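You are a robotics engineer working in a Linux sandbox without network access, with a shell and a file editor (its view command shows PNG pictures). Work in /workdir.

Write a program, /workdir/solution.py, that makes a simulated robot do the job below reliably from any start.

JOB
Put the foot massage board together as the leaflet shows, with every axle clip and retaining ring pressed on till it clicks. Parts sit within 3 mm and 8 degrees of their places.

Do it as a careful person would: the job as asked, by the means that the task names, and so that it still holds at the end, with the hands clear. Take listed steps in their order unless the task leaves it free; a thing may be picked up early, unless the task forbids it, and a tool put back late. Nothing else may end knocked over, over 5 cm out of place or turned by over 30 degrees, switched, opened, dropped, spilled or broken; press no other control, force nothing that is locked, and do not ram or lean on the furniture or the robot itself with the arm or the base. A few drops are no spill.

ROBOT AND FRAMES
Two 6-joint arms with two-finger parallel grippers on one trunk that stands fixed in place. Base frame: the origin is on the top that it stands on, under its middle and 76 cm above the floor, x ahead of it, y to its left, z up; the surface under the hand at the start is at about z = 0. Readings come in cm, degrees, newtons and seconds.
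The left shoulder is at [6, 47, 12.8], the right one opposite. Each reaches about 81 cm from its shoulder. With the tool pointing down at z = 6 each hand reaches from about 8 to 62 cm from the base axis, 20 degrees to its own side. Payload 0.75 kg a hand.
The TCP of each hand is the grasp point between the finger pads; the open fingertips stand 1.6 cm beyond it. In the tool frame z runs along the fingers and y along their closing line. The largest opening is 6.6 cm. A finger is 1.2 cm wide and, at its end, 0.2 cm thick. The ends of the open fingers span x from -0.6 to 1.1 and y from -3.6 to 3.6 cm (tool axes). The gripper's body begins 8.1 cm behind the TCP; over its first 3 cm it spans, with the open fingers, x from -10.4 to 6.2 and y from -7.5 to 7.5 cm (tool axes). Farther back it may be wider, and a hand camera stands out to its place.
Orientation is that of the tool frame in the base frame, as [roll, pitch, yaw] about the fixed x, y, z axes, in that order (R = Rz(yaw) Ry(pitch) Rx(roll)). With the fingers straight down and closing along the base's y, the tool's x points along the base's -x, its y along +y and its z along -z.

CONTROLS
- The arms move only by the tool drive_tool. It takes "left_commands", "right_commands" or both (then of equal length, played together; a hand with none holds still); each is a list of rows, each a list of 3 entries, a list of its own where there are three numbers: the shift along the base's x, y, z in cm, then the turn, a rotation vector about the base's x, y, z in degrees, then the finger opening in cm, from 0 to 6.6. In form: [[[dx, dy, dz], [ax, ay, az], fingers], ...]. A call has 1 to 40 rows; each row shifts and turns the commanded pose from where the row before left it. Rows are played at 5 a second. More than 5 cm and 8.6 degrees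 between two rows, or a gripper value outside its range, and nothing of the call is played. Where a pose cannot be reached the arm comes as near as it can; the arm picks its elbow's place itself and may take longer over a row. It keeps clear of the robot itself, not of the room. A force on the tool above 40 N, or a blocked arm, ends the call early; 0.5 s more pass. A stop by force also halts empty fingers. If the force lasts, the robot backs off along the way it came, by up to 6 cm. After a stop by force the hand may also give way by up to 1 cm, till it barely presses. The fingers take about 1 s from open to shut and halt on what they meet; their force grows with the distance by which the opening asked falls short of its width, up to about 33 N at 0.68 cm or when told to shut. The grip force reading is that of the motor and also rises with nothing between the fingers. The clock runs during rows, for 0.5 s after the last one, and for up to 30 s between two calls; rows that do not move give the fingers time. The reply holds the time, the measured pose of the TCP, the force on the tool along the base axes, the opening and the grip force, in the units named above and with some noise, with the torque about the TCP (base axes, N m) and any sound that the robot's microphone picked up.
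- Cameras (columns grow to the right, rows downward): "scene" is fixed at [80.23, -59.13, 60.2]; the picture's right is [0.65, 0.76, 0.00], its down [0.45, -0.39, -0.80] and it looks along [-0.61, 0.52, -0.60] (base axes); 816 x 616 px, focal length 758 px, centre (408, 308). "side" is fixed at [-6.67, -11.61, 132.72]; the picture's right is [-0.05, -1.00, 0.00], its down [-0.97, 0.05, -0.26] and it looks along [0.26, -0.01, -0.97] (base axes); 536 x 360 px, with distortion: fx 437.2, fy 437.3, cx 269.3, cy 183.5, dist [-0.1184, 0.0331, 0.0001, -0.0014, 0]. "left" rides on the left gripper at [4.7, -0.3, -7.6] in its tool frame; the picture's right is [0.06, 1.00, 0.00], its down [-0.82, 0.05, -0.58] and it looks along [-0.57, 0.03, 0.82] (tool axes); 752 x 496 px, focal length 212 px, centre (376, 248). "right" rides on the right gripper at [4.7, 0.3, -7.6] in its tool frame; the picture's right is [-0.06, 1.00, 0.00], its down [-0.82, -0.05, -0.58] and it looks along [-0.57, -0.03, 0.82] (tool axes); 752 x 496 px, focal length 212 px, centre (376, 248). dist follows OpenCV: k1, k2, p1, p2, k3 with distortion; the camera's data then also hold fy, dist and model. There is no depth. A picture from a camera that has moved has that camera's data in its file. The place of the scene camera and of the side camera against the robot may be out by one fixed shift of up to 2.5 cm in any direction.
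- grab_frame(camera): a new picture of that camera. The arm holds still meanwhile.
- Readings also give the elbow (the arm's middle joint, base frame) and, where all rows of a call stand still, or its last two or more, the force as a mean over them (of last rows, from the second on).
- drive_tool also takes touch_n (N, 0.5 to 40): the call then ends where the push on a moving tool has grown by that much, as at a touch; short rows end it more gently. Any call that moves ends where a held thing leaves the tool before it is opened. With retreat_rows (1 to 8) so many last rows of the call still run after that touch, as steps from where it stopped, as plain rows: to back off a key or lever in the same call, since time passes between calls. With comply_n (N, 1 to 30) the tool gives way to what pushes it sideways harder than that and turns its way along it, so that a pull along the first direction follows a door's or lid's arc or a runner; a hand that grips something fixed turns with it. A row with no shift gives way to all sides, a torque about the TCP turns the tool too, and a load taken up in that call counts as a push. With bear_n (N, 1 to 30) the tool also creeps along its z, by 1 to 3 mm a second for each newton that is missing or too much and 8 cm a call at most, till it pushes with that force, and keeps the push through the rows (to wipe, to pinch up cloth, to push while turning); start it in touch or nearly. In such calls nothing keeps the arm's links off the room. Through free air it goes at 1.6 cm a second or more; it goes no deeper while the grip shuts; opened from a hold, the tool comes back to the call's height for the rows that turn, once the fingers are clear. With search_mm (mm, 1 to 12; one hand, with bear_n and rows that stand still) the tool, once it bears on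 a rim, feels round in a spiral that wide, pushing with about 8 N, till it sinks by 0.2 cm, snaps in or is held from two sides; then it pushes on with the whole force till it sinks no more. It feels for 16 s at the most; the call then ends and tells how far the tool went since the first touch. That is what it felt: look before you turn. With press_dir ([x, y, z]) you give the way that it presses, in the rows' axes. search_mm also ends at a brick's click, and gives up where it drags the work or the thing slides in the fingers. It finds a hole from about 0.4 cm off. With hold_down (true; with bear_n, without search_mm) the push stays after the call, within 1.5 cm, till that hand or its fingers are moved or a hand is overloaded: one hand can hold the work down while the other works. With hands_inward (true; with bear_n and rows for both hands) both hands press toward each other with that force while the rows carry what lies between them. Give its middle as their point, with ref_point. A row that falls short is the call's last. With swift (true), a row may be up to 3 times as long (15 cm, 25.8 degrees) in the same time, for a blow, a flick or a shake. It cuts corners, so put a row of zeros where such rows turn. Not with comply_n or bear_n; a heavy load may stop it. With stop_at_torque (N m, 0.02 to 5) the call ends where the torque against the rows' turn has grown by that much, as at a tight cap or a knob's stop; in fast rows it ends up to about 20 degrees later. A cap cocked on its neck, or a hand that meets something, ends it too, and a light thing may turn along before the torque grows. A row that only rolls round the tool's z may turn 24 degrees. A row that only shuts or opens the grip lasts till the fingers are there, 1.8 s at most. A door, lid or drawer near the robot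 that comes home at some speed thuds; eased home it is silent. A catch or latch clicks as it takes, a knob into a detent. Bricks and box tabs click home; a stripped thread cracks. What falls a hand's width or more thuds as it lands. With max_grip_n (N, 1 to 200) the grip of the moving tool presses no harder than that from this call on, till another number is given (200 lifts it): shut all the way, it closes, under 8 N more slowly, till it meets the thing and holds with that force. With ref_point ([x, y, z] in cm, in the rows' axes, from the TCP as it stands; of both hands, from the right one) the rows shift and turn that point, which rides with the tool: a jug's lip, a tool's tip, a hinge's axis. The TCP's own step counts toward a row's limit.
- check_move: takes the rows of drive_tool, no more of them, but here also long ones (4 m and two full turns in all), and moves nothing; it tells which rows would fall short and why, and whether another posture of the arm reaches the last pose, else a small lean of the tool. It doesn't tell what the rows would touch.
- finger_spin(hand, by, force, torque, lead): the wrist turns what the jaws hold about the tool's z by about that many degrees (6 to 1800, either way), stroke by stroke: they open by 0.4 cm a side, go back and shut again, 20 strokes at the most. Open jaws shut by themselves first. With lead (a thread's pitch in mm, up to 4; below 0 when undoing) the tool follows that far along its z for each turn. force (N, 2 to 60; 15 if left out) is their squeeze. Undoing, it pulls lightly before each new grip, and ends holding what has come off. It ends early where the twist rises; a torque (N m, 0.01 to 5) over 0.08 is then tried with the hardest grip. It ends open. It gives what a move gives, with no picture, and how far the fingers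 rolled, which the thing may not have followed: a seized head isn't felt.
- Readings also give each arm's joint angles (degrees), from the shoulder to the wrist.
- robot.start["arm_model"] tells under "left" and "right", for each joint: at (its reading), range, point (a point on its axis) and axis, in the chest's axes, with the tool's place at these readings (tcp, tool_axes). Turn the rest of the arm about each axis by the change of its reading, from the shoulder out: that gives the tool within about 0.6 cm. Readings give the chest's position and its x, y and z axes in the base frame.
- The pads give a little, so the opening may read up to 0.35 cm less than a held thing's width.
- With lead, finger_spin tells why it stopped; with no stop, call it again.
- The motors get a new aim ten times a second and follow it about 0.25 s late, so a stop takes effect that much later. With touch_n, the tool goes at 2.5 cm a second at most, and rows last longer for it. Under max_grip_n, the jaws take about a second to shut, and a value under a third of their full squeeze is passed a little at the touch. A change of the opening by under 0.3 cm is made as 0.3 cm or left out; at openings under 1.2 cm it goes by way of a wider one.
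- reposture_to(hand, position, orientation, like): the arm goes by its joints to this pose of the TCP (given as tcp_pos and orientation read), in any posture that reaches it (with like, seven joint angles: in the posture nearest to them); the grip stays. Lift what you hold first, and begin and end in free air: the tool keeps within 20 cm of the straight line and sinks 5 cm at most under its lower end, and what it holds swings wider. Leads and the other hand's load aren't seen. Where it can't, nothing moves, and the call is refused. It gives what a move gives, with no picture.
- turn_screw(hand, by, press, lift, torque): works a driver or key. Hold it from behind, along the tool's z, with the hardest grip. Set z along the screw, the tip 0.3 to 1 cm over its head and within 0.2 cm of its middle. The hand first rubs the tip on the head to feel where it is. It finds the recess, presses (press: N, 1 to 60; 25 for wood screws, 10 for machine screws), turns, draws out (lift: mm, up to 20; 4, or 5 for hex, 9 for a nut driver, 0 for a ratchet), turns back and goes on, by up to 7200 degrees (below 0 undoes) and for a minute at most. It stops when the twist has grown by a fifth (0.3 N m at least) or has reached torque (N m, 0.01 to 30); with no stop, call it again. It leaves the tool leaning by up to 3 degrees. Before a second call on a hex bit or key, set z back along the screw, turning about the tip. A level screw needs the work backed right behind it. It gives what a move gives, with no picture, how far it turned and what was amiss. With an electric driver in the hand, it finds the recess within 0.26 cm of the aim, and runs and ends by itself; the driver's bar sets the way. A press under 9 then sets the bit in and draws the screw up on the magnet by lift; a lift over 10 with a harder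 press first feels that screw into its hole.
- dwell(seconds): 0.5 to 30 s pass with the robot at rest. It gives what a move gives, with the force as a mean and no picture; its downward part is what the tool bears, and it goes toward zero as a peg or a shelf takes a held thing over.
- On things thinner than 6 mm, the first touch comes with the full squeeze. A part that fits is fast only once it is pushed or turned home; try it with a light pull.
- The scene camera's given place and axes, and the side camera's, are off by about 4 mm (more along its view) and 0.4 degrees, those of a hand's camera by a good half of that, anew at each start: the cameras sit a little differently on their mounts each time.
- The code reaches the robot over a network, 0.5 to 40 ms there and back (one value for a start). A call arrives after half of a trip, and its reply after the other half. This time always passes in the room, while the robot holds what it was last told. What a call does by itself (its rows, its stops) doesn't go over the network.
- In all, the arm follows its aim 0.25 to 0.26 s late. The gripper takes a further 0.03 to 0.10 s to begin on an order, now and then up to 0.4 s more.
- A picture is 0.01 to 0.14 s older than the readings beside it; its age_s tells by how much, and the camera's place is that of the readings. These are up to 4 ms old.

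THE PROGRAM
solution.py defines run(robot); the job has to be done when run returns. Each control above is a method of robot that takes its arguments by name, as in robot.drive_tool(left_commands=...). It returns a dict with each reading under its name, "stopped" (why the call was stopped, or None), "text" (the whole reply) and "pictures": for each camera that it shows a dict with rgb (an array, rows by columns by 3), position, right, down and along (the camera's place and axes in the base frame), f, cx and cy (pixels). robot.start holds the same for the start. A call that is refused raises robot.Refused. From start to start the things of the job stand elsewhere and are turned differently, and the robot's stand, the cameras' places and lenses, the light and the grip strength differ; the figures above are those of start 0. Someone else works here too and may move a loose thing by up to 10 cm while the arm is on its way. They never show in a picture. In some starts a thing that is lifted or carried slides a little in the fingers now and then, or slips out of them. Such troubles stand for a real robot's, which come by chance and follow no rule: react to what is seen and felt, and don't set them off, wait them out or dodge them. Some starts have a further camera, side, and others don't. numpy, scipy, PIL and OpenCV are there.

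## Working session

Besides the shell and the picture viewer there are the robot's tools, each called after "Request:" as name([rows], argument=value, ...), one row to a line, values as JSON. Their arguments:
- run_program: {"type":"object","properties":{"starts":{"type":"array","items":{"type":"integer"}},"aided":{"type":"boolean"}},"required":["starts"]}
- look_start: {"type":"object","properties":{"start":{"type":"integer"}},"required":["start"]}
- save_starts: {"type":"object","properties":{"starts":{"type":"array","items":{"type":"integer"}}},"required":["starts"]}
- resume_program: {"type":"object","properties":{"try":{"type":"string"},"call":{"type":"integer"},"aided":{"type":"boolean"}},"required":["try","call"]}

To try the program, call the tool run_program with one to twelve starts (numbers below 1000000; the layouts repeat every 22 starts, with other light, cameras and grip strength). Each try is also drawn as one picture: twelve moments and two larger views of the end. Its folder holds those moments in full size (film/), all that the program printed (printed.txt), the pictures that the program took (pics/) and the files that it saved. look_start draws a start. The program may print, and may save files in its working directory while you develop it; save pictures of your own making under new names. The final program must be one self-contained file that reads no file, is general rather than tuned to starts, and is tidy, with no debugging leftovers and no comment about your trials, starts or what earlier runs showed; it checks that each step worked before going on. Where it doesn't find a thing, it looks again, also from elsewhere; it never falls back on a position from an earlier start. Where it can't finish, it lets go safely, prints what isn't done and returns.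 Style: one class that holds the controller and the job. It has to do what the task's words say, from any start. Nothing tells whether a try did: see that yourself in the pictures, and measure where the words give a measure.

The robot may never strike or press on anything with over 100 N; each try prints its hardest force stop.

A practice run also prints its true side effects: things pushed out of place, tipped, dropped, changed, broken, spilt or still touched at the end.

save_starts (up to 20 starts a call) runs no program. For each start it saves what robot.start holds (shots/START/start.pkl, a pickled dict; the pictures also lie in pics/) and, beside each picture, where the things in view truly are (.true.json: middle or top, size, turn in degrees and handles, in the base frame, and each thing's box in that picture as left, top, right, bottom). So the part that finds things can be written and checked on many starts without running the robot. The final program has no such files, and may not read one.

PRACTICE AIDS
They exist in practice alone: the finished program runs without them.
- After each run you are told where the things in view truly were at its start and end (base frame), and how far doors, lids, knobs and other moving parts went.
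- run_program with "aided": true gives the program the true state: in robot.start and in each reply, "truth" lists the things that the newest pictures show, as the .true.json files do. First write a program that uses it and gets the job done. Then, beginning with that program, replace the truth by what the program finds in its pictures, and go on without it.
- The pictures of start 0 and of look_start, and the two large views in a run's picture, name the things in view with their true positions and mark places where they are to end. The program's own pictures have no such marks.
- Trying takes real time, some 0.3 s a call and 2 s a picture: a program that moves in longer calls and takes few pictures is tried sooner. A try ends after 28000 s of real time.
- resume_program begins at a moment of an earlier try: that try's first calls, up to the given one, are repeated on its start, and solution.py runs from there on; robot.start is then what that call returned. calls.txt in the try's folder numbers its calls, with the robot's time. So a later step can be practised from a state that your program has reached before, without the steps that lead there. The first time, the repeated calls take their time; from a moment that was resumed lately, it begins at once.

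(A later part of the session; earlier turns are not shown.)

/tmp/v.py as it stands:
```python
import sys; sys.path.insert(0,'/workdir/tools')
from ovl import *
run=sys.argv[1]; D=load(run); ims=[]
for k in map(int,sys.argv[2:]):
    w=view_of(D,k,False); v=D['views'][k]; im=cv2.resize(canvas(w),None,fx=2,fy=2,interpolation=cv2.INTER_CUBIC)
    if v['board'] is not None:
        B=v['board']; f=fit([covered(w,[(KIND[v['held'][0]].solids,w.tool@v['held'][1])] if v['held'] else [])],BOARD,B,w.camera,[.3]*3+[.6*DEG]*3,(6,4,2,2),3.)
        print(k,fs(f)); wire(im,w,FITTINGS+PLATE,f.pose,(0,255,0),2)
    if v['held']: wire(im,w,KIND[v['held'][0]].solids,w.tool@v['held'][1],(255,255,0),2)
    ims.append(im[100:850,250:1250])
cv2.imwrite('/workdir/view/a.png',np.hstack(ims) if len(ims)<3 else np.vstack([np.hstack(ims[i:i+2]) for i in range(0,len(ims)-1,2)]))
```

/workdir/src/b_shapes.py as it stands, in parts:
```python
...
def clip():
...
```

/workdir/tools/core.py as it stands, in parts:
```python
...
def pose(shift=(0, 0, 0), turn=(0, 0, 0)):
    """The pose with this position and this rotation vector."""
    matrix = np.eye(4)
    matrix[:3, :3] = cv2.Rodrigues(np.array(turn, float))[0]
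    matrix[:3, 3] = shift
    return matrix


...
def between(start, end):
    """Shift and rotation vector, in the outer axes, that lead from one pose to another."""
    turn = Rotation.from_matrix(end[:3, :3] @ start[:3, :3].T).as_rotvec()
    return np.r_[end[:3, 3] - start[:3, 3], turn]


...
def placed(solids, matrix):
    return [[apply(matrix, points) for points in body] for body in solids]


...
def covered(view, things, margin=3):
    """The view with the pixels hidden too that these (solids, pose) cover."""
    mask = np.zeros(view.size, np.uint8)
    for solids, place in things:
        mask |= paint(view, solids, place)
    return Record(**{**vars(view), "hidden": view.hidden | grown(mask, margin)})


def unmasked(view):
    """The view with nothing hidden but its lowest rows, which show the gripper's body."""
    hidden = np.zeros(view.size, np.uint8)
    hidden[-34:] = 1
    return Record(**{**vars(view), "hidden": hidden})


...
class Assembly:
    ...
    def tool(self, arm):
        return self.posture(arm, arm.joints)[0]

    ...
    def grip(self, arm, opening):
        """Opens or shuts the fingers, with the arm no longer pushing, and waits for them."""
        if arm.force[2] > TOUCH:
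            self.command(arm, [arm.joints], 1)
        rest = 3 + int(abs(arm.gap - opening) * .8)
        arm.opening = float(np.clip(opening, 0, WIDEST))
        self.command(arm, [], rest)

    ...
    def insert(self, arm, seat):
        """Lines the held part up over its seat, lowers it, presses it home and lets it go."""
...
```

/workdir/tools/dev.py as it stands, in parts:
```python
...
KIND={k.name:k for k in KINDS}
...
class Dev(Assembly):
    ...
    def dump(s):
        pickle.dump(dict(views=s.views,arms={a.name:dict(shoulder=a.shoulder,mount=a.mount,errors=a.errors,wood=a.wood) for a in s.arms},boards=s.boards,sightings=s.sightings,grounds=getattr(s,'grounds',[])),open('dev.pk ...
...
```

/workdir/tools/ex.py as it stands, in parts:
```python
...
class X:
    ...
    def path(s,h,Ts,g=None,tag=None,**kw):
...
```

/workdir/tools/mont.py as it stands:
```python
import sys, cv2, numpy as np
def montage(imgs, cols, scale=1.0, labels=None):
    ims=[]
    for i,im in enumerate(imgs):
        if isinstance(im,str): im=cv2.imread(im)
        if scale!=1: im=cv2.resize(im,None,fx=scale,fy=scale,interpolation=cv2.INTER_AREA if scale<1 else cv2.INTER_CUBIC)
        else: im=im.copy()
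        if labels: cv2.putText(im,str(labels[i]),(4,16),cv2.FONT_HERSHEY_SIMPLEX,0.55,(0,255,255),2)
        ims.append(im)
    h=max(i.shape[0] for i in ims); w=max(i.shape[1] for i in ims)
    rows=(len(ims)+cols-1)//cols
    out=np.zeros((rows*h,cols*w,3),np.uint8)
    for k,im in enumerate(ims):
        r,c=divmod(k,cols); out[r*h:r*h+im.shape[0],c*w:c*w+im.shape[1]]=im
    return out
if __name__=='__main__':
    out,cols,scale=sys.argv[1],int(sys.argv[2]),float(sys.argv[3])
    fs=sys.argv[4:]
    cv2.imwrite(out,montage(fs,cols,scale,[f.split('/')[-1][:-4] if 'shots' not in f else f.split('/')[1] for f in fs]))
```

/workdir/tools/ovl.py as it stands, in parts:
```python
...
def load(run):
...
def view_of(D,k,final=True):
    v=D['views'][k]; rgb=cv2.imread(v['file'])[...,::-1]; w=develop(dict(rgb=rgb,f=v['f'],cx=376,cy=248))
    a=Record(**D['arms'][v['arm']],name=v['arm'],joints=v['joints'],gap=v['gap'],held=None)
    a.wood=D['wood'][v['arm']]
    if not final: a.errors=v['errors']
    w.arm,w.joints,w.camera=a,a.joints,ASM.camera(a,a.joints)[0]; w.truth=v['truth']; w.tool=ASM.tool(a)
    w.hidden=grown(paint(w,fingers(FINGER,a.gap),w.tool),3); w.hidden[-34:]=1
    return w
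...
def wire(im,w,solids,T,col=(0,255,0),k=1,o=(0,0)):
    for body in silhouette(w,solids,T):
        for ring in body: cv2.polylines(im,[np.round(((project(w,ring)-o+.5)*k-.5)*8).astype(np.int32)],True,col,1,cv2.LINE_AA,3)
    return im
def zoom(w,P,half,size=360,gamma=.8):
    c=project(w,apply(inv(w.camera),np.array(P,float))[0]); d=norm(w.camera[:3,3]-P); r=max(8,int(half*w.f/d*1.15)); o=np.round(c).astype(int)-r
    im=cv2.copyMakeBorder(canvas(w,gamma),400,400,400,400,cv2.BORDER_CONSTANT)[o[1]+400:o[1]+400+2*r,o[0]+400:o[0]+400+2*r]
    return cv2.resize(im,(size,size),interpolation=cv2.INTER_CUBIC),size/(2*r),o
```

View /workdir/view/a.png

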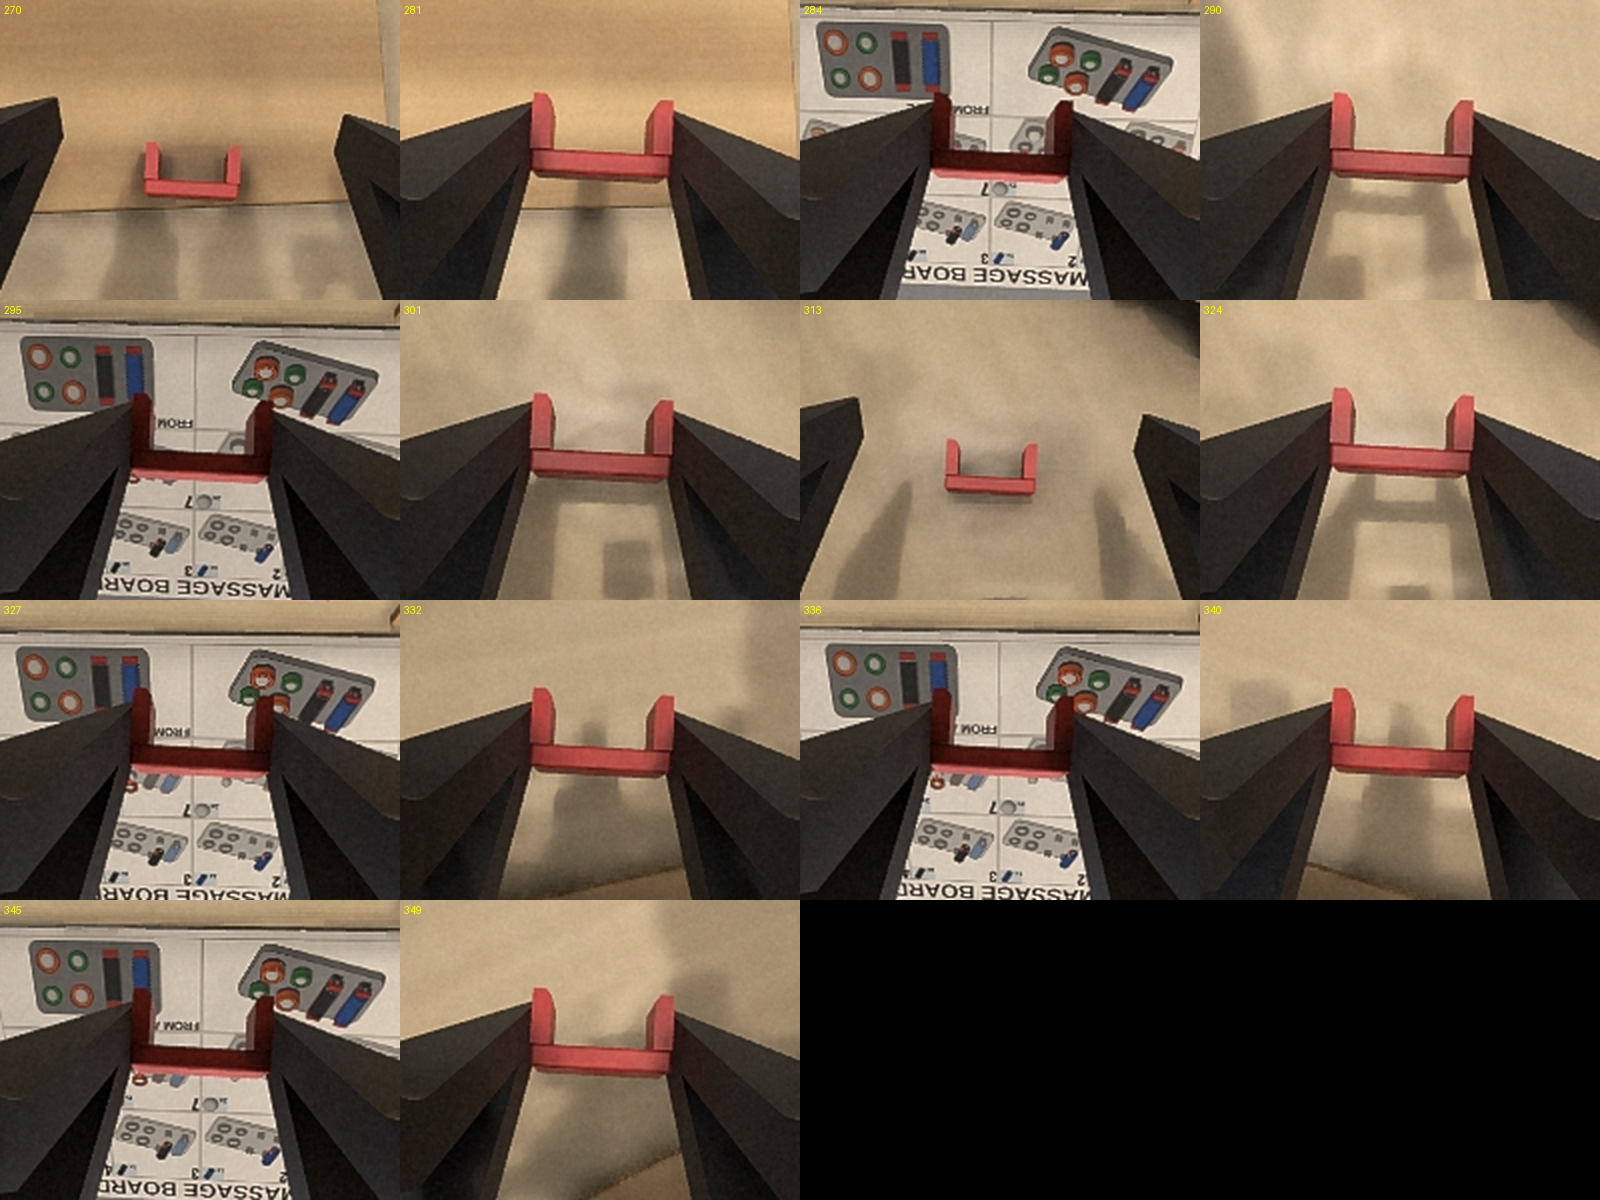

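```bash
cd /workdir && cat src/c_vision.py; sed -n 1,127p src/a_geometry.py | grep -n "def differ" -A8; cat /tmp/s1.py; cat tools/ovl.py
```

```text
# ---------------------------------------------------------------- outlines in pictures

def project(view, points):
    return points[..., :2] / points[..., 2:] * view.f + view.centre


def sample(image, pixels):
    pixels = pixels.astype(np.float32)
    return cv2.remap(image, pixels[..., 0], pixels[..., 1], cv2.INTER_LINEAR,
                     borderMode=cv2.BORDER_REPLICATE)


def grown(mask, radius):
    size = 2 * int(round(radius)) + 1
    return cv2.dilate(mask, cv2.getStructuringElement(cv2.MORPH_ELLIPSE, (size, size)))


def contour(view, points):
    """The corners that outline a convex body in the camera's frame, cut off at the lens."""
    front = points[:, 2] > 1
    if not front.any():
        return None
    if not front.all():
        a, b = points[front][:, None], points[~front][None]
        cuts = a + (b - a) * (a[..., 2:] - 1) / (a[..., 2:] - b[..., 2:])
        points = np.vstack([points[front], cuts.reshape(-1, 3)])
    order = cv2.convexHull(project(view, points).astype(np.float32), returnPoints=False)
    return points[order[:, 0]]


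def silhouette(view, solids, place):
    """Each body's contour and rims; solids may depend on where they are seen from."""
    matrix = inv(view.camera) @ place
    solids = solids(inv(matrix)[:3, 3]) if callable(solids) else solids
    bodies = ([contour(view, points) for points in body] for body in placed(solids, matrix))
    return [body if all(rim is not None for rim in body) else body[:1]
            for body in bodies if body[0] is not None]


def paint(view, solids, place):
    """The mask of the pixels that these solids cover."""
    mask = np.zeros(view.size, np.uint8)
    for body in silhouette(view, solids, place):
        shapes = [cv2.fillConvexPoly(np.zeros_like(mask), np.round(project(view, ring) * 8)
                                     .astype(np.int32), 1, cv2.LINE_8, 3) for ring in body]
        mask |= shapes[0] & ~np.bitwise_and.reduce(shapes[1:]) if body[1:] else shapes[0]
    return mask


def covered(view, things, margin=3):
    """The view with the pixels hidden too that these (solids, pose) cover."""
    mask = np.zeros(view.size, np.uint8)
    for solids, place in things:
        mask |= paint(view, solids, place)
    return Record(**{**vars(view), "hidden": view.hidden | grown(mask, margin)})


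def unmasked(view):
    """The view with nothing hidden but its lowest rows, which show the gripper's body."""
    hidden = np.zeros(view.size, np.uint8)
    hidden[-34:] = 1
    return Record(**{**vars(view), "hidden": hidden})


def polygon(view, corners):
    """Pixel corners, side lengths and outward side normals of a contour."""
    start = project(view, corners)
    side = np.roll(start, -1, 0) - start
    length = norm(side, axis=1) + 1e-9
    return start, length, np.c_[side[:, 1], -side[:, 0]] / length[:, None]


def outside(polygons, pixels):
    """Signed pixel distance from a silhouette, capped at 5."""
    distance = np.full(len(pixels), 5.)
    for body in polygons:
        corners = body[0][0]
        near = ((pixels > corners.min(0) - 5) & (pixels < corners.max(0) + 5)).all(1)
        beyond = [(pixels[near] @ normal.T - (normal * start).sum(1)).max(1)
                  for start, _, normal in body]
        own = np.maximum(beyond[0], -np.max(beyond[1:], 0)) if body[1:] else beyond[0]
        distance[near] = np.minimum(distance[near], own)
    return distance


def outline(view, solids, place, spacing):
    """Points along the visible outline (camera frame) and its outward normals there."""
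    bodies = silhouette(view, solids, place)
    polygons = [[polygon(view, ring) for ring in body] for body in bodies]
    points, normals = [np.zeros((0, 3))], [np.zeros((0, 2))]
    for body, shapes in zip(bodies, polygons):
        for number, (ring, (_, length, normal)) in enumerate(zip(body, shapes)):
            ends = np.r_[0, np.cumsum(length)]
            stops = np.arange(spacing / 2, ends[-1], spacing)
            side = np.searchsorted(ends, stops) - 1
            a, b, share = ring[side], np.roll(ring, -1, 0)[side], (stops - ends[side]) / length[side]
            share = share * a[:, 2] / (share * a[:, 2] + (1 - share) * b[:, 2])
            points.append(a + share[:, None] * (b - a))
            normals.append(-normal[side] if number else normal[side])
    points, normals = np.vstack(points), np.vstack(normals)
    pixels = project(view, points)
    keep = ((pixels > 4) & (pixels < np.array(view.size[::-1]) - 5)).all(1)
    for along in (-3, 0, 3):
        column, row = np.round(pixels[keep] + along * normals[keep]).astype(int).T
        keep[keep] = view.hidden[row, column] == 0
    points, normals, pixels = points[keep], normals[keep], pixels[keep]
    on, out, under = outside(polygons, np.vstack(
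        [pixels + along * normals for along in (0, 2.5, -1.5)])).reshape(3, -1)
    keep = (abs(on) < .05) & (out > 1.8) & (under < -.3)
    return points[keep], normals[keep]


def edge_offsets(view, colour, pixels, normals, reach):
    """How far along each normal the colour's edge lies, and whether there is one."""
    steps = np.arange(-reach - 1.5, reach + 1.6, .5)
    profile = sample(view.rgb, pixels[:, None] + steps[:, None] * normals[:, None])
    profile = np.log(profile + 6) @ COLOURS[colour].tone
    wide, narrow = profile[:, :-6] - profile[:, 6:], profile[:, 2:-4] - profile[:, 4:-2]
    steps = steps[3:-3]
    best = np.argmax((wide + narrow) * (1 - .5 * (steps / (reach + .5)) ** 2), 1)
    found = wide[np.arange(len(best)), best] > COLOURS[colour].contrast
    across = steps[best][:, None] + np.linspace(-1.75, 1.75, 8)
    rgb = sample(view.rgb, pixels[:, None] + across[..., None] * normals[:, None])
    rgb = rgb - rgb[:, -1:]
    inner = (rgb * rgb[:, :1]).sum(2) / ((rgb[:, :1] ** 2).sum(2) + 1e-6)
    return steps[best] - 2 + .5 * np.clip(inner, 0, 1).sum(1), found


def edge_clues(view, layers, place, pivot, spacing, reach):
    """Rows of: outline point and its effect on the edge (pivot's frame), offset, found."""
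    into, rows = inv(pivot) @ view.camera, [np.zeros((0, 8))]
    for number, (colour, solids) in enumerate(layers):
        if number:
            view = covered(view, [(layers[number - 1][1], place)], 1)
        points, normals = outline(view, solids, place, spacing)
        if len(points):
            push = np.c_[normals, -(normals * points[:, :2]).sum(1) / points[:, 2]]
            rows.append(np.column_stack([
                apply(into, points), (push * view.f / points[:, 2:]) @ into[:3, :3].T,
                *edge_offsets(view, colour, project(view, points), normals, reach)]))
    return np.vstack(rows)


def fit(views, layers, guess, pivot, spread, reaches, spacing=2., halo=.35):
    """Moves a model until its outline lies on the pictures' edges.

    layers: (colour, solids) from front to back. guess: the model's pose in the base frame.
    It may shift along and turn about the axes of pivot by about spread, and its outline may
    look wider or narrower all round by about halo pixels. The score is the share that fits.
    """
    place, change, prior = guess, np.zeros(6), np.diag(np.r_[spread, halo] ** -2.)
    for reach in reaches:
        clues = np.vstack([edge_clues(view, layers, place, pivot, spacing, reach) for view in views])
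        points, push, offset, _ = np.hsplit(clues[clues[:, 7] > 0], (3, 6, 7))
        if len(points) < 10:
            return Record(pose=guess, score=0., edges=0)
        slope = np.c_[push, np.cross(points - change[:3], push), np.ones(len(push))]
        offset, step = offset[:, 0], np.zeros(7)
        for rounds in range(2, 8):
            weight = 1 / (1 + ((offset - slope @ step) / max(.4, reach / rounds)) ** 2)
            weighted = slope.T * weight / EDGE_NOISE ** 2
            step = np.linalg.solve(weighted @ slope + prior,
                                   weighted @ offset - prior @ np.r_[change, 0])
        change[:3] += step[:3]
        change[3:] = between(np.eye(4), pose(turn=step[3:6]) @ pose(turn=change[3:]))[3:]
        place = pivot @ pose(change[:3], change[3:]) @ inv(pivot) @ guess
    edges = int((abs(offset - slope @ step) < .8).sum())
    known = weighted @ slope
    known = known[:6, :6] - np.outer(known[6, :6], known[6, :6]) / (known[6, 6] + prior[6, 6])
    return Record(pose=place, change=change, score=edges / len(clues), edges=edges, information=known)


42:def differ(first, second):
43-    """Whether two poses are clearly not the same."""
44-    step = between(first, second)
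45-    return norm(step[:3]) > .6 or norm(step[3:]) > 6 * DEG
46-
47-
48-def moved(start, step):
49-    """A pose shifted, and turned about its own origin, in the outer axes."""
50-    end = pose(turn=step[3:] if len(step) > 3 else (0, 0, 0)) @ start
import sys; sys.path.insert(0,'/workdir/tools')
from ovl import *
R={}
for run in sys.argv[1:]:
    D=load(run)
    for k,v in enumerate(D['views']):
        if v['tag']!='insert' or not v['held'] or k%2: continue
        kind=KIND[v['held'][0]]
        if not kind.clicks: continue
        w=view_of(D,k,False); B=v['board']; g0=v['held'][1]
        view=covered(unmasked(w),[(KIND[n].solids,B@KIND[n].seats[i]) for n,i in v['mounted'] if KIND[n].colour in(kind.colour,'steel')],1)
        def fitted(grip, spread, reaches):
            jaws = np.array([(-9, -1, -9), (9, 1, 9)]) * (1, v['gap'] / 2 + PAD_GIVE, 1) + grip[1, 3] * Y
            looks = [[points.clip(*jaws) for points in body] for body in placed(kind.looks, grip)]
            found = fit([view], [(kind.colour, looks)], view.tool, view.tool @ pose(grip[:3, 3]), spread * np.repeat([1, DEG], 3), reaches, halo=.1)
            return found.score, inv(view.tool) @ found.pose @ grip
        for a in (0,8,-8,15,-15):
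            g=moved(g0,np.r_[0,0,0,0,a*DEG,0])
            s,ga=fitted(g,(.15, .05, .2, .5, .5, .5), (10, 7, 4, 3, 2, 2)); f,gf=fitted(g,(.4, .05, .4, 2, 12, 2), (16, 12, 8, 5, 3, 2, 2))
            R.setdefault((kind.colour=='red',abs(a)),[]).append((s,f,f-s,norm(between(g0,gf)[3:])/DEG,norm(between(g0,ga)[:3])))
for k in sorted(R):
    r=np.array(R[k]); print(k,len(r),'anch',np.percentile(r[:,0],[10,50,90]),'free',np.percentile(r[:,1],[10,50,90]),'diff',np.percentile(r[:,2],[5,25,50,75,95,100]),'freeerr',np.percentile(r[:,3],[50,90]),'anch shift',np.percentile(r[:,4],[50,90]))
import sys,pickle,glob; sys.path.insert(0,'/workdir/tools')
from dev import *
from mont import montage
ASM=Assembly.__new__(Assembly)
def load(run):
    D=pickle.load(open(f'/workdir/runs/{run}/dev.pkl','rb'))
    fs=[f for f in sorted(glob.glob(f'/workdir/runs/{run}/pics/*.png')) if '/000_' not in f]
    fs.sort(key=lambda f:int(f.split('/')[-1].split('_')[0]))
    for v,f in zip(D['views'],fs): v['file']=f
    D['wood']={n:D['arms'][n]['wood'] if D['arms'][n].get('wood') is not None else wood_colour([Record(rgb=cv2.imread(v['file'])[...,::-1].astype(np.float32)) for v in [v for v in D['views'] if v['arm']==n][:13]]) for n in('left','right') if any(v['arm']==n for v in D['views'])}
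    for a in D['arms'].values(): a.pop('wood',None); a['errors']=np.r_[a['errors'],0,0][:14]
    for v in D['views']: v['errors']=np.r_[v['errors'],0,0][:14]
    return D
def view_of(D,k,final=True):
    v=D['views'][k]; rgb=cv2.imread(v['file'])[...,::-1]; w=develop(dict(rgb=rgb,f=v['f'],cx=376,cy=248))
    a=Record(**D['arms'][v['arm']],name=v['arm'],joints=v['joints'],gap=v['gap'],held=None)
    a.wood=D['wood'][v['arm']]
    if not final: a.errors=v['errors']
    w.arm,w.joints,w.camera=a,a.joints,ASM.camera(a,a.joints)[0]; w.truth=v['truth']; w.tool=ASM.tool(a)
    w.hidden=grown(paint(w,fingers(FINGER,a.gap),w.tool),3); w.hidden[-34:]=1
    return w
def canvas(w,gamma=.8): return np.ascontiguousarray((255*(w.rgb/255)**gamma).astype(np.uint8)[...,::-1])
def wire(im,w,solids,T,col=(0,255,0),k=1,o=(0,0)):
    for body in silhouette(w,solids,T):
        for ring in body: cv2.polylines(im,[np.round(((project(w,ring)-o+.5)*k-.5)*8).astype(np.int32)],True,col,1,cv2.LINE_AA,3)
    return im
def zoom(w,P,half,size=360,gamma=.8):
    c=project(w,apply(inv(w.camera),np.array(P,float))[0]); d=norm(w.camera[:3,3]-P); r=max(8,int(half*w.f/d*1.15)); o=np.round(c).astype(int)-r
    im=cv2.copyMakeBorder(canvas(w,gamma),400,400,400,400,cv2.BORDER_CONSTANT)[o[1]+400:o[1]+400+2*r,o[0]+400:o[0]+400+2*r]
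    return cv2.resize(im,(size,size),interpolation=cv2.INTER_CUBIC),size/(2*r),o
```

```bash
cd /workdir && cat src/d_search.py; sed -n '/## axle clip 3/,/## large steel/p' runs/028_start1001/log.txt | cut -c1-200; sed -n '/## axle clip 2/,/## axle clip 3/p' runs/028_start1006/log.txt | cut -c1-250;  grep -n "call 211" -B8 -A8 runs/028_start1006/log.txt | cut -c1-250
```

```text
# ---------------------------------------------------------------- searching pictures

def camera_pose(picture):
    axes = np.array([picture[name] for name in ("right", "down", "along")]).T
    return pose(picture["position"], Rotation.from_matrix(axes).as_rotvec())


def develop(picture):
    return Record(rgb=picture["rgb"].astype(np.float32), size=picture["rgb"].shape[:2],
                  f=picture["f"], centre=np.array([picture["cx"], picture["cy"]]) - .5)


def wood_colour(views):
    """The log colour that the table has in one camera's views."""
    logs = np.log(np.vstack([view.rgb[::6, ::6].reshape(-1, 3) for view in views]) + 6)
    red, blue = logs[:, 0] - logs[:, 1], logs[:, 2] - logs[:, 1]
    return np.median(logs[(red > 0) & (red < .45) & (blue < -.1) & (blue > -.7) & (logs[:, 1] > 4)], 0)


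def signs(view, colour):
    """For each pixel: 1 where it has this colour, -1 where not, 0 where it is hidden."""
    logs = np.log(view.rgb + 6) - view.arm.wood
    red, blue, light = logs[..., 0] - logs[..., 1], logs[..., 2] - logs[..., 1], logs[..., 1]
    margins = np.min(COLOURS[colour].test(red, blue, light), 0)
    return np.clip(margins / .08, -1, 1).astype(np.float32) * (1 - view.hidden)


def look_up(view, image, points):
    """The image's values in the directions of a grid of points; 0 outside of the view."""
    points = apply(inv(view.camera), points)
    pixels = np.clip(project(view, np.maximum(points, (-np.inf, -np.inf, .1))), -9, 9999)
    shown = (pixels > 0).all(-1) & (pixels < view.size[::-1]).all(-1) & (points[..., 2] > 1)
    return sample(image, pixels) * shown


def grid(step, height=0.):
    """The middles of square cells all over the table, at this height."""
    x, y = MAP_CORNER[:, None, None] + (np.indices(np.round(MAP_EXTENT / step).astype(int)) + .5) * step
    return np.dstack([x, y, np.full_like(x, height)])


def nearness(view, points):
    """How much a view counts for these points."""
    return (20 / norm(points - view.camera[:3, 3], axis=-1)) ** 6


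def mosaic(views, images, points, blur=0):
    """The views' signs merged over a grid of points, from -1 to 1."""
    votes = np.array([look_up(view, image, points) * nearness(view, points)
                      for view, image in zip(views, images)], np.float32)
    total, weight = (cv2.GaussianBlur(part.sum(0), (0, 0), blur + .1) for part in (votes, abs(votes)))
    return total / (weight + 1e-3)


def plan_view(view, centre, half, cell):
    """A made-up view from the same lens straight down at a level square around centre."""
    side = 2 * int(half / cell) + 1
    plan = Record(camera=pose(view.camera[:3, 3], np.pi * X), size=(side, side), centre=0,
                  f=(view.camera[2, 3] - centre[2]) / cell)
    plan.centre = side // 2 - project(plan, apply(inv(plan.camera), centre)[0])
    row, column = (np.indices(plan.size) - side // 2) * cell
    plan.points = centre + np.dstack([column, -row, 0 * row])
    return plan


def match(views, layers, poses, centre, radius, reach, cell, band):
    """Slides each pose's silhouette over the table; gives (score, pose), the best first."""
    scores = [0] * len(poses)
    for view in views:
        wide, tight = (plan_view(view, centre, half, cell) for half in (radius + reach, radius))
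        for colour, solids in layers:
            image = look_up(view, signs(view, colour), wide.points)
            for number, guess in enumerate(poses):
                inside = paint(tight, solids, guess)
                around = grown(inside, band / cell) - inside
                pattern = np.float32(inside / max(inside.sum(), 1) - around / max(around.sum(), 1))
                scores[number] += cv2.matchTemplate(image, pattern, cv2.TM_CCORR)
    matches = []
    for score, guess in zip(scores, poses):
        row, column = np.array(np.unravel_index(score.argmax(), score.shape)) - len(score) // 2
        matches.append((score.max() / (2 * len(layers) * len(views)),
                        moved(guess, np.array([column, -row, 0]) * cell)))
    return sorted(matches, key=lambda pair: -pair[0])


def blobs(views, kind, floor):
    """Places where the views agree on a patch of the part's colour and size, the best first."""
    points = grid(.4, kind.rests[0][2, 3] + floor)
    image = mosaic(views, [signs(view, kind.colour) for view in views], points)
    distance = norm(np.indices((37, 37)) - 18, axis=0) * .4
    core, rim = distance < kind.core, abs(distance - kind.radius - .6) < .4
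    score = cv2.filter2D(image, -1, np.float32(core / core.sum() - rim / rim.sum())) / 2
    peaks = (score > .25) & (score == grown(score, 5))
    return points[peaks][np.argsort(-score[peaks])]


def best_views(views, point, count):
    """The nearest views that show all that is around a point."""
    def worth(view):
        shown = look_up(view, np.float32(1 - view.hidden), point + lathe([(2, 0)], sides=8)[None])
        return shown.mean() ** 4 * nearness(view, point)

    ranked = sorted(views, key=worth, reverse=True)[:count]
    return [view for view in ranked if worth(view) >= worth(ranked[0]) / 20]


def refit(views, kind, guess, shift, tilt):
    """A resting part's pose from its outline; it may be off by about shift cm and tilt degrees."""
    turn = [1e-4] * 3 if kind.colour == "steel" else np.array([tilt, tilt, 10]) * DEG
    scale = views[0].f / norm(views[0].camera[:3, 3] - guess[:3, 3])
    return fit(views, [(kind.colour, kind.looks)], guess, pose(guess[:3, 3]),
               np.r_[shift, shift, .04 + .02 * tilt, turn], np.geomspace(max(3, 1.5 * shift * scale), 2, 5))


def identify(views, kind, point, floors, tilt):
    """The pose of a part near this point that suits the views best, with its score.

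    Upside down, a part has nearly the same outline as upright, so that has to win clearly.
    """
    views = best_views(views, point, 3)
    poses = [pose((*point[:2], floor), yaw * DEG * Z) @ rest for floor in floors
             for rest, yaws in zip(kind.rests, kind.yaws) for yaw in yaws]
    finds = []
    for overlap, guess in match(views, [(kind.colour, kind.looks)], poses, point,
                                kind.radius + 2.5, 1.5, .12, .45)[:4]:
        found, odds = refit(views, kind, guess, .3, tilt), .78 if guess[2, 2] < -.5 else 1
        finds.append(Record(kind=kind, pose=found.pose, score=found.score * overlap * odds, tilt=tilt))
    return max(finds, key=lambda part: part.score)


## axle clip 3 t=367
   ck 2_3 call 234
 pick left [18.61 10.65  1.53] cost 9.07 lean 41 w3.1 call 234
  lower left 0.00 side [0.2 1.  0.3 0.5 0.8 0.6] push [5 5 4 6 5 5]
  v56 held 0.57 n90 [ 0.06 -0.01 -0.03] [ 0.04  0.79 -0.26] far 0.70 gap 2.97 
 insert left lean 51 call 249
  v57 held 0.79 n116 [ 0.02 -0.01 -0.07] [-0.06 -0.67 -0.2 ] far 0.77 gap 2.97 TRUE [ 0.09 -0.84  3.53] yaw 1 tilt 1 ERR red [-0.02 -0.02  0.02]
  v58 held 0.78 n101 [ 0.05 -0.02 -0.1 ] [ 0.11 -0.6  -0.12] far 0.80 gap 2.97 TRUE [-0.   -0.44  1.73] yaw 0 tilt 2 ERR red [-0.07  0.    0.03]
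  lower left 0.08 side [1.8 0.7 0.4 0.5 0.5 0.4 0.3 0.3 0.3] push [ 3 -3  3  4  3  6  6  8  8]
  bottom TRUE [ 0.   -0.04  0.13] yaw 0 tilt 1  ERR red [-0.03  0.02 -0.05]
   [call 272] heard: snap
  press [14 14 16 21  2] moved [-0.02  0.01 -0.11] F [ -3.4 -12.9  20.9]
## large steel ball 0 t=436
## axle clip 2 t=321
   ck 2_2 call 213
 pick left [27.15 15.66  1.79] cost 1.64 lean 1 w3.1 call 213
  lower left 0.02 side [0.2 0.6 0.3 0.5 0.6 0.9] push [5 5 5 4 5 5]
  v51 held 0.92 n137 [0.01 0.02 0.05] [ 0.26 -0.07 -0.4 ] far 0.92 gap 2.98 
 insert left lean 0 call 226
  v52 held 0.94 n143 [0.01 0.02 0.03] [ 0.25 -0.45 -0.54] far 0.95 gap 2.98 TRUE [-0.05  0.87  3.93] yaw 0 tilt 1 ERR red [-0.06  0.03 -0.05]
  v53 held 0.93 n141 [0.01 0.03 0.02] [-0.   -0.35 -0.47] far 0.95 gap 2.98 TRUE [0.08 0.48 2.13] yaw 0 tilt 1 ERR red [-0.    0.03 -0.08]
  lower left 0.04 side [0.4 0.2 0.2 0.2] push [5 5 5 7]
  bottom TRUE [ 0.02 -0.03  0.13] yaw 0 tilt 1  ERR red [-0.02  0.03 -0.09]
   [call 239] heard: snap
  press [14 16 17 -1] moved [ 0.    0.04 -0.11] F [ 4.7 -9.8 17.4]
## axle clip 3 t=361
55- pick left [26.36 19.99  1.8 ] cost 3.40 lean 10 w3.1 call 166
56-  lower left -0.01 side [0.3 0.5 0.9 0.5 0.5 0.4] push [6 5 5 5 5 5]
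57-  v46 held 0.93 n131 [0.02 0.06 0.09] [ 0.11  0.04 -0.13] far 0.96 gap 2.98 
58- insert left lean 10 call 180
59-  v47 held 0.97 n136 [0.03 0.03 0.06] [ 0.22  0.02 -0.25] far 0.96 gap 2.98 TRUE [ 0.12 -1.    3.53] yaw 0 tilt 2 ERR red [ 0.01 -0.04 -0.05]
60-  v48 held 0.93 n134 [0.04 0.03 0.03] [ 0.13 -0.11 -0.3 ] far 0.94 gap 2.98 TRUE [ 0.09 -0.51  1.73] yaw 0 tilt 0 ERR red [ 0.03 -0.01 -0.01]
61-  lower left 0.16 side [2.4 0.3 0.5 0.7 0.4 0.3 0.3 0.3 0.5 0.6] push [1 0 1 0 0 1 2 0 1 3]
62-  bottom TRUE [ 0.05 -0.01  0.23] yaw 0 tilt 1  ERR red [-0.05 -0.02 -0.08]
63:   [call 211] heard: snap | stopped in row 2 (left hand): the force on the tool passed its limit at 40 N (the readings are from after the stop); the commanded pose is now the measured one
64-  press [ 4  2  2  5  8  5 13 13  9 19 23 22 21 22] moved [ 0.01  0.26 -0.17] F [ 0.8 -6.5 20.9]
65: !! SETBACK stopped in row 2 (left hand): the force on the tool passed its limit at 40 N (the readings call 211
66-## axle clip 2 t=321
67-   ck 2_2 call 213
68- pick left [27.15 15.66  1.79] cost 1.64 lean 1 w3.1 call 213
69-  lower left 0.02 side [0.2 0.6 0.3 0.5 0.6 0.9] push [5 5 5 4 5 5]
70-  v51 held 0.92 n137 [0.01 0.02 0.05] [ 0.26 -0.07 -0.4 ] far 0.92 gap 2.98 
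71- insert left lean 0 call 226
72-  v52 held 0.94 n143 [0.01 0.02 0.03] [ 0.25 -0.45 -0.54] far 0.95 gap 2.98 TRUE [-0.05  0.87  3.93] yaw 0 tilt 1 ERR red [-0.06  0.03 -0.05]
73-  v53 held 0.93 n141 [0.01 0.03 0.02] [-0.   -0.35 -0.47] far 0.95 gap 2.98 TRUE [0.08 0.48 2.13] yaw 0 tilt 1 ERR red [-0.    0.03 -0.08]
```

```bash
cd /workdir && cat > /tmp/h1.py <<'E'
import sys; sys.path.insert(0,'/workdir/tools')
from ovl import *
D=load('028_start1001'); kind=KIND['axle clip']; g0=D['views'][57]['held'][1]
ims=[]
for n in (281,284,290,295,324,327,332,336):
    D['views'].append(dict(D['views'][57],file='/workdir/runs/027_start1001/pics/%03d_left.png'%n))
    w=view_of(D,len(D['views'])-1,False); view=unmasked(w)
    def fitted(grip, spread, reaches):
        jaws = np.array([(-9, -1, -9), (9, 1, 9)]) * (1, 2.97 / 2 + PAD_GIVE, 1) + grip[1, 3] * Y
        looks = [[points.clip(*jaws) for points in body] for body in placed(kind.looks, grip)]
        found = fit([view], [(kind.colour, looks)], view.tool, view.tool @ pose(grip[:3, 3]), spread * np.repeat([1, DEG], 3), reaches, halo=.1)
        return found.score, inv(view.tool) @ found.pose @ grip
    s,ga=fitted(g0,(.15, .05, .2, .5, .5, .5), (10, 7, 4, 3, 2, 2)); f,gf=fitted(g0,(.4, .05, .4, 2, 12, 2), (16, 12, 8, 5, 3, 2, 2))
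    print(n,'anch %.2f'%s,between(g0,ga)*np.repeat([1,1/DEG],3),'free %.2f'%f,between(g0,gf)*np.repeat([1,1/DEG],3))
    im,k,o=zoom(w,(w.tool@g0)[:3,3],2,400); wire(im,w,kind.looks,w.tool@ga,(0,255,0),k,o); wire(im,w,kind.looks,w.tool@gf,(255,255,0),k,o); ims.append(im)
cv2.imwrite('view/a.png',np.vstack([np.hstack(ims[:4]),np.hstack(ims[4:])]))
print(g0)
E
python3 /tmp/h1.py
```

```text
281 anch 0.56 [-0.07 -0.01 -0.01 -0.22  1.08  0.29] free 0.69 [-0.05 -0.01  0.02 -0.03  4.12  0.67]
284 anch 0.58 [-0.02 -0.01  0.01  0.46  1.74  0.26] free 0.79 [-0.02 -0.05 -0.03  4.05  5.74  3.23]
290 anch 0.68 [-0.1  -0.    0.01  0.22  0.62  0.27] free 0.66 [-0.06 -0.    0.01 -0.05  3.56  1.47]
295 anch 0.65 [-0.03 -0.01  0.01  0.31  2.    0.35] free 0.78 [-0.05 -0.01  0.02  0.69  5.44  0.9 ]
324 anch 0.78 [-0.    0.   -0.    0.08 -0.32 -0.19] free 0.79 [-0.02 -0.    0.01 -0.14 -1.44 -0.02]
327 anch 0.61 [ 0.09 -0.01  0.06 -0.13  1.18  0.35] free 0.77 [ 0.1   0.06 -0.03 -6.74  6.04 -4.03]
332 anch 0.75 [-0.01 -0.   -0.01 -0.06 -0.73  0.37] free 0.75 [-0.02 -0.   -0.01 -0.32 -1.84  0.43]
336 anch 0.61 [ 0.1  -0.01  0.05 -0.09  1.28  0.39] free 0.79 [ 0.06 -0.    0.04  0.02  6.24  0.65]
[[ 0.01  0.63 -0.77  0.25]
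 [ 1.   -0.    0.   -0.01]
 [-0.   -0.77 -0.63  1.21]
 [ 0.    0.    0.    1.  ]]
```

View /workdir/view/a.png

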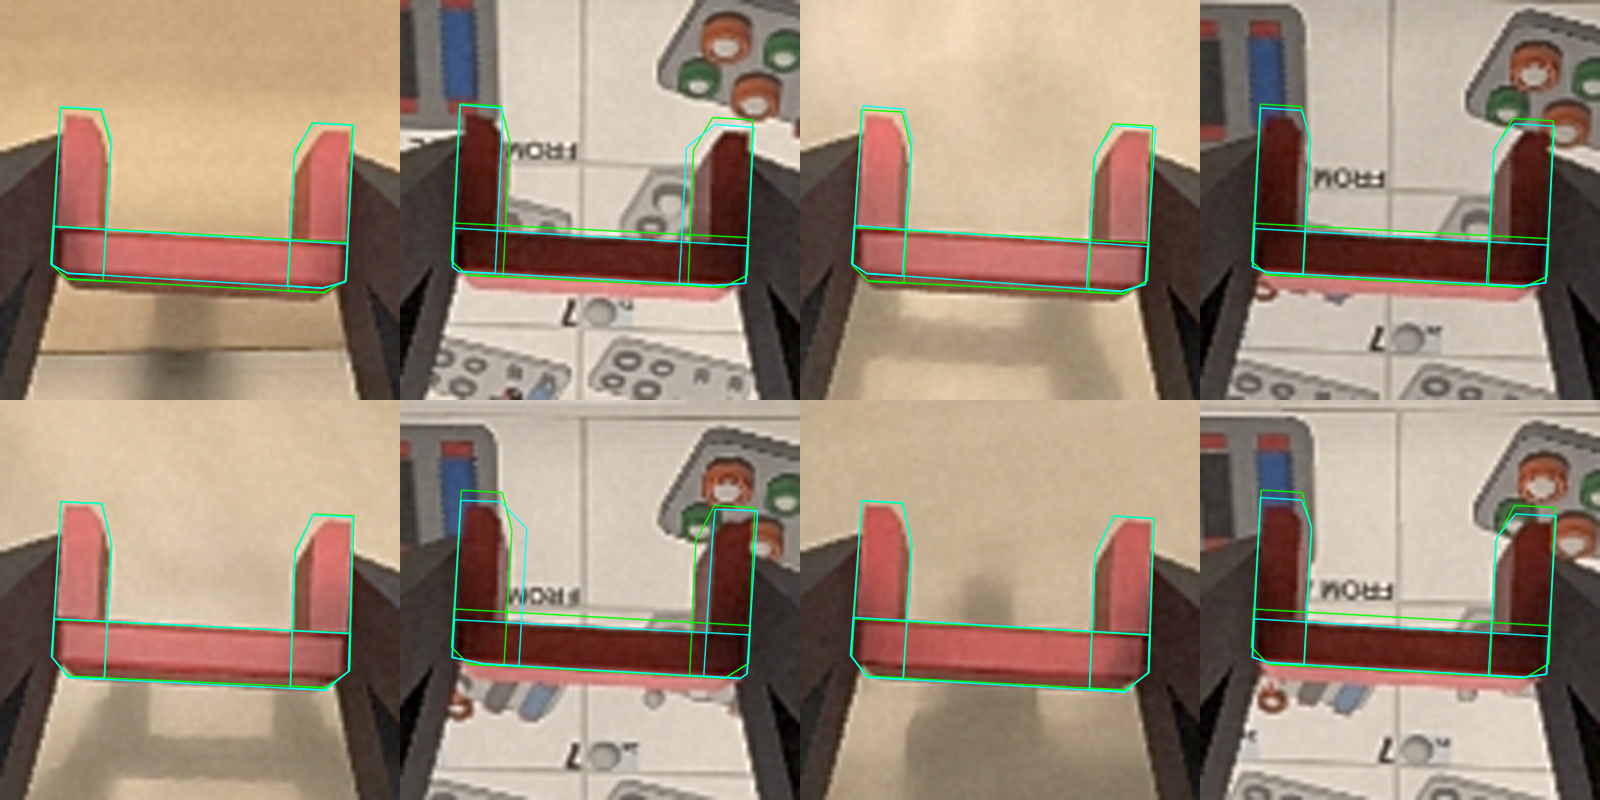

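```bash
cd /workdir && cat > /tmp/h2.py <<'E'
import sys; sys.path.insert(0,'/workdir/tools')
from ovl import *
import os
rows=[]
for run in sorted(os.path.basename(os.path.dirname(f)) for p in sys.argv[1:] for f in glob.glob('/workdir/runs/%s*/dev.pkl'%p)):
    D=load(run)
    if run=='028_start1001':
        for n in (281,284,290,295,324,327,332,336,345): D['views'].append(dict(D['views'][57],file='/workdir/runs/027_start1001/pics/%03d_left.png'%n))
    for k,v in enumerate(D['views']):
        if v['tag'] not in('insert','pick','lay') or not v['held'] or 'file' not in v: continue
        kind=KIND[v['held'][0]]
        if kind.colour=='steel': continue
        w=view_of(D,k,False); B=v['board']; g0=v['held'][1]; view=w
        if kind.colour!='dark': view=covered(unmasked(w),[(KIND[n].solids,P) for n,P in v['loose'] if KIND[n] is kind]+[(KIND[n].solids,B@KIND[n].seats[i]) for n,i in v['mounted'] if KIND[n].colour in(kind.colour,'steel')],1)
        def fitted(grip, spread, reaches):
            jaws = np.array([(-9, -1, -9), (9, 1, 9)]) * (1, v['gap'] / 2 + PAD_GIVE, 1) + grip[1, 3] * Y
            looks = [[points.clip(*jaws) for points in body] for body in placed(kind.looks, grip)]
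            found = fit([view], [(kind.colour, looks)], view.tool, view.tool @ pose(grip[:3, 3]), spread * np.repeat([1, DEG], 3), reaches, halo=.1)
            return found.score, inv(view.tool) @ found.pose @ grip
        s,ga=fitted(g0,(.15, .05, .2, .5, .5, .5), (10, 7, 4, 3, 2, 2)); out=[]
        for t in (2,.5):
            f,gf=fitted(g0,(.4, .05, .4, t, 12, t), (16, 12, 8, 5, 3, 2, 2)); b=between(g0,gf); out+=[f-s,norm(b[:3]),norm(b[3:])/DEG]
        rows.append((run,k,kind.colour,np.r_[s,out]))
pickle.dump(rows,open('/tmp/h2_%s.pkl'%sys.argv[1],'wb'))
E
(python3 /tmp/h2.py 025 028 & python3 /tmp/h2.py 026; wait); python3 - <<'E'
import pickle,numpy as np
np.set_printoptions(suppress=True,precision=2,linewidth=200)
rows=pickle.load(open('/tmp/h2_025.pkl','rb'))+pickle.load(open('/tmp/h2_026.pkl','rb'))
for c in sorted({r[2] for r in rows}):
    A=np.array([r[3] for r in rows if r[2]==c]); print(c,len(A),'anch',np.percentile(A[:,0],[0,1,10,50]),'turn2',np.percentile(A[:,3],[50,90,99,100]),'turn.5',np.percentile(A[:,6],[50,90,99,100]))
for r in rows:
    if max(r[3][1],r[3][4])>.1 or r[3][0]<.5: print(*r)
E
```

```text
blue 74 anch [0.5  0.56 0.59 0.65] turn2 [0.96 2.05 3.22 4.43] turn.5 [0.48 1.7  3.38 4.14]
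dark 80 anch [0.35 0.44 0.53 0.78] turn2 [ 0.77  2.38  5.48 11.64] turn.5 [ 0.2   0.7   5.38 11.47]
green 138 anch [0.45 0.57 0.68 0.84] turn2 [ 1.17  2.45 14.54 19.6 ] turn.5 [ 0.65  1.81 14.49 19.63]
orange 125 anch [0.78 0.8  0.84 0.92] turn2 [1.07 2.99 7.1  7.79] turn.5 [0.52 1.65 6.48 7.64]
red 336 anch [0.55 0.63 0.74 0.89] turn2 [ 1.49  5.36  7.64 18.38] turn.5 [ 1.31  4.66  8.77 18.42]
025_start131 37 dark [ 0.47  0.    0.03  0.78 -0.03  0.07  0.52]
025_start133 186 green [ 0.56  0.17  0.34 19.45  0.17  0.34 19.58]
025_start133 187 green [ 0.45  0.22  0.33 19.6   0.23  0.33 19.63]
025_start143 56 red [0.55 0.15 0.14 7.12 0.19 0.15 7.09]
025_start144 121 red [0.65 0.11 0.07 7.02 0.1  0.06 6.56]
028_start1001 56 red [0.57 0.14 0.14 5.57 0.16 0.13 5.51]
028_start1001 96 red [0.57 0.15 0.05 4.07 0.13 0.05 4.04]
028_start1001 97 red [0.63 0.18 0.06 5.89 0.18 0.07 5.89]
028_start1001 99 red [0.65 0.19 0.09 5.69 0.19 0.09 5.71]
028_start1001 101 red [0.7  0.15 0.08 6.29 0.15 0.08 6.18]
028_start1001 103 red [0.7  0.15 0.08 6.37 0.15 0.08 6.37]
028_start1001 104 red [0.72 0.13 0.08 6.22 0.12 0.08 6.21]
028_start1007 35 blue [0.5  0.11 0.52 0.97 0.11 0.53 1.15]
026_start231 77 red [0.64 0.1  0.06 5.46 0.07 0.06 5.37]
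026_start232 55 red [0.72 0.12 0.08 7.85 0.1  0.08 7.8 ]
026_start234 40 dark [0.47 0.01 0.1  1.4  0.01 0.11 1.48]
026_start234 41 dark [ 0.46 -0.07  0.26  3.82 -0.01  0.01  0.2 ]
026_start241 38 dark [ 0.5  -0.01  0.23  3.78 -0.01  0.23  3.72]
026_start241 39 dark [ 0.35  0.31  0.24 11.64  0.32  0.24 11.47]
026_start241 41 dark [0.49 0.01 0.04 1.65 0.   0.02 0.52]
```

```bash
cd /workdir && grep -n "v3[5-9] \|v4[01] " -A1 runs/026_start241/log.txt | cut -c1-220; grep -n "v18[4-9] " -A1 runs/025_start133/log.txt | cut -c1-220; python3 /tmp/v.py 026_start241 38 39 40 41
```

```text
34:  v35 board True 0.93 n63 [ epochs 1 dmisfit 14.9 
35-  lower left 0.05 side [0.3 0.7 0.7 1.3 0.1 0.4] push [5 5 5 6 6 5]
36:  v36 held 0.73 n178 [ 0.03  0.04 -0.11] [-0.1  -0.36 -0.22] far 0.72 gap 3.65 
37- insert left lean 18 call 116
38:  v37 held 0.52 n126 [ 0.03  0.03 -0.15] [-0.05 -0.01 -0.05] far 0.51 gap 3.65 TRUE [ 0.03 -0.2   4.6 ] yaw 0 tilt 90 ERR dark [-0.02  0.04  0.01]
39:  v38 held 0.51 n124 [-0.01  0.08 -0.4 ] [0.18 2.73 0.78] far 0.49 gap 3.65 TRUE [-0.17  0.16  3.1 ] yaw 0 tilt 91 ERR dark [0.01 0.04 0.28]
40-  lower left 1.62 side [1.5 1.9 0.7 0.6 0.7] push [ 4  7  1 10 15]
--
43:  v39 held 0.47 n115 [-0.   -0.01 -0.1 ] [-0.29 -5.87  0.23] far 0.65 SLID 0.65 n163 [ 0.05 -0.06  0.23] [ -2.38 -11.33  -0.82] gap 3.65 TRUE [-0.04  0.09  5.2 ] yaw 0 tilt 102 ERR dark [0.02 0.01 0.08]
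44- !! SETBACK the fluted roller has slid in the fingers call 133
--
46:  v40 held 0.39 n94 [-0.09  0.09 -0.51] [ 0.29 -1.14  1.25] far 0.55 SLID 0.55 n136 [-0.   -0.01  0.  ] [ 1.69  0.12 -0.13] gap 3.65 TRUE [ 0.23 -0.15  5.2 ] yaw 0 tilt 90 ERR dark [-0.03  0.02  0.07]
47:  v41 held 0.38 n93 [-0.09  0.09 -0.51] [ 0.32 -1.03  1.27] far 0.49 gap 3.65 TRUE [-0.11 -0.04  3.1 ] yaw 0 tilt 91 ERR dark [0.04 0.02 0.07]
48-  lower left 0.10 side [0.1 0.3 1.1 0.9 0.9 0.1 0.2 0.3 0.7 0.7 1.1 0.8] push [ 4  4  4  2  3  3  5  6 12 -2  2 -3]
250:  v184 held 0.79 n170 h-0.10 [-0.27  0.02 -0.03] [ 0.16 -1.02  0.2 ] far 0.83 gap 4.14 
251- insert left lean 51 call 820
252:  v185 held 0.67 n146 h0.08 [-0.2   0.02 -0.05] [ 0.09 -1.12  0.09] far 0.69 gap 4.18 TRUE [ 0.19 -0.24  3.53] yaw -53 tilt 3 ERR green [ 0.06 -0.04 -0.1 ]
253:  v186 held 0.57 n99 h0.02 [-0.22  0.02  0.04] [-0.11 -0.64 -0.13] far 0.73 SLID 0.73 n110 h0.00 [ 0.22 -0.    0.28] [  0.22 -19.62  -0.17] gap 4.14 TRUE [0.17 0.06 1.23] yaw -54 tilt 2 ERR green [-0.17 -0.04 -0.34]
254-   [call 829] stopped in row 8 (left hand): the force on the tool passed its limit at 44 N (the readings are from after the stop); the commanded pose is now the measured one
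--
257:  v187 held 0.66 n161 h-0.15 [-0.23  0.01  0.01] [ 0.04 -0.79  0.02] far 0.67 gap 4.14 
258-  lower left 0.05 side [1.3 0.4 0.9 0.8] push [4 5 4 3]
--
260:  v188 board True 0.88 n214  epochs 2 dmisfit 9.3 
261-  lower left -0.02 side [0.3 1.  1.  0.3 0.5 0.4] push [4 4 4 4 5 4]
262:  v189 held 0.57 n138 h-0.23 [ 0.01  0.02 -0.07] [ 0.02 -0.23 -0.06] far 0.55 gap 4.14 
263- insert left lean 50 call 856
38 0.67 n543 [0.02 0.05 0.01] [ 0.08 -0.03 -0.1 ]
39 0.69 n477 [0.   0.01 0.01] [ 0.11 -0.09 -0.07]
40 0.80 n622 [-0.01  0.04  0.01] [0.01 0.01 0.  ]
41 0.76 n484 [-0.04  0.02 -0.  ] [-0.12  0.05 -0.04]
```

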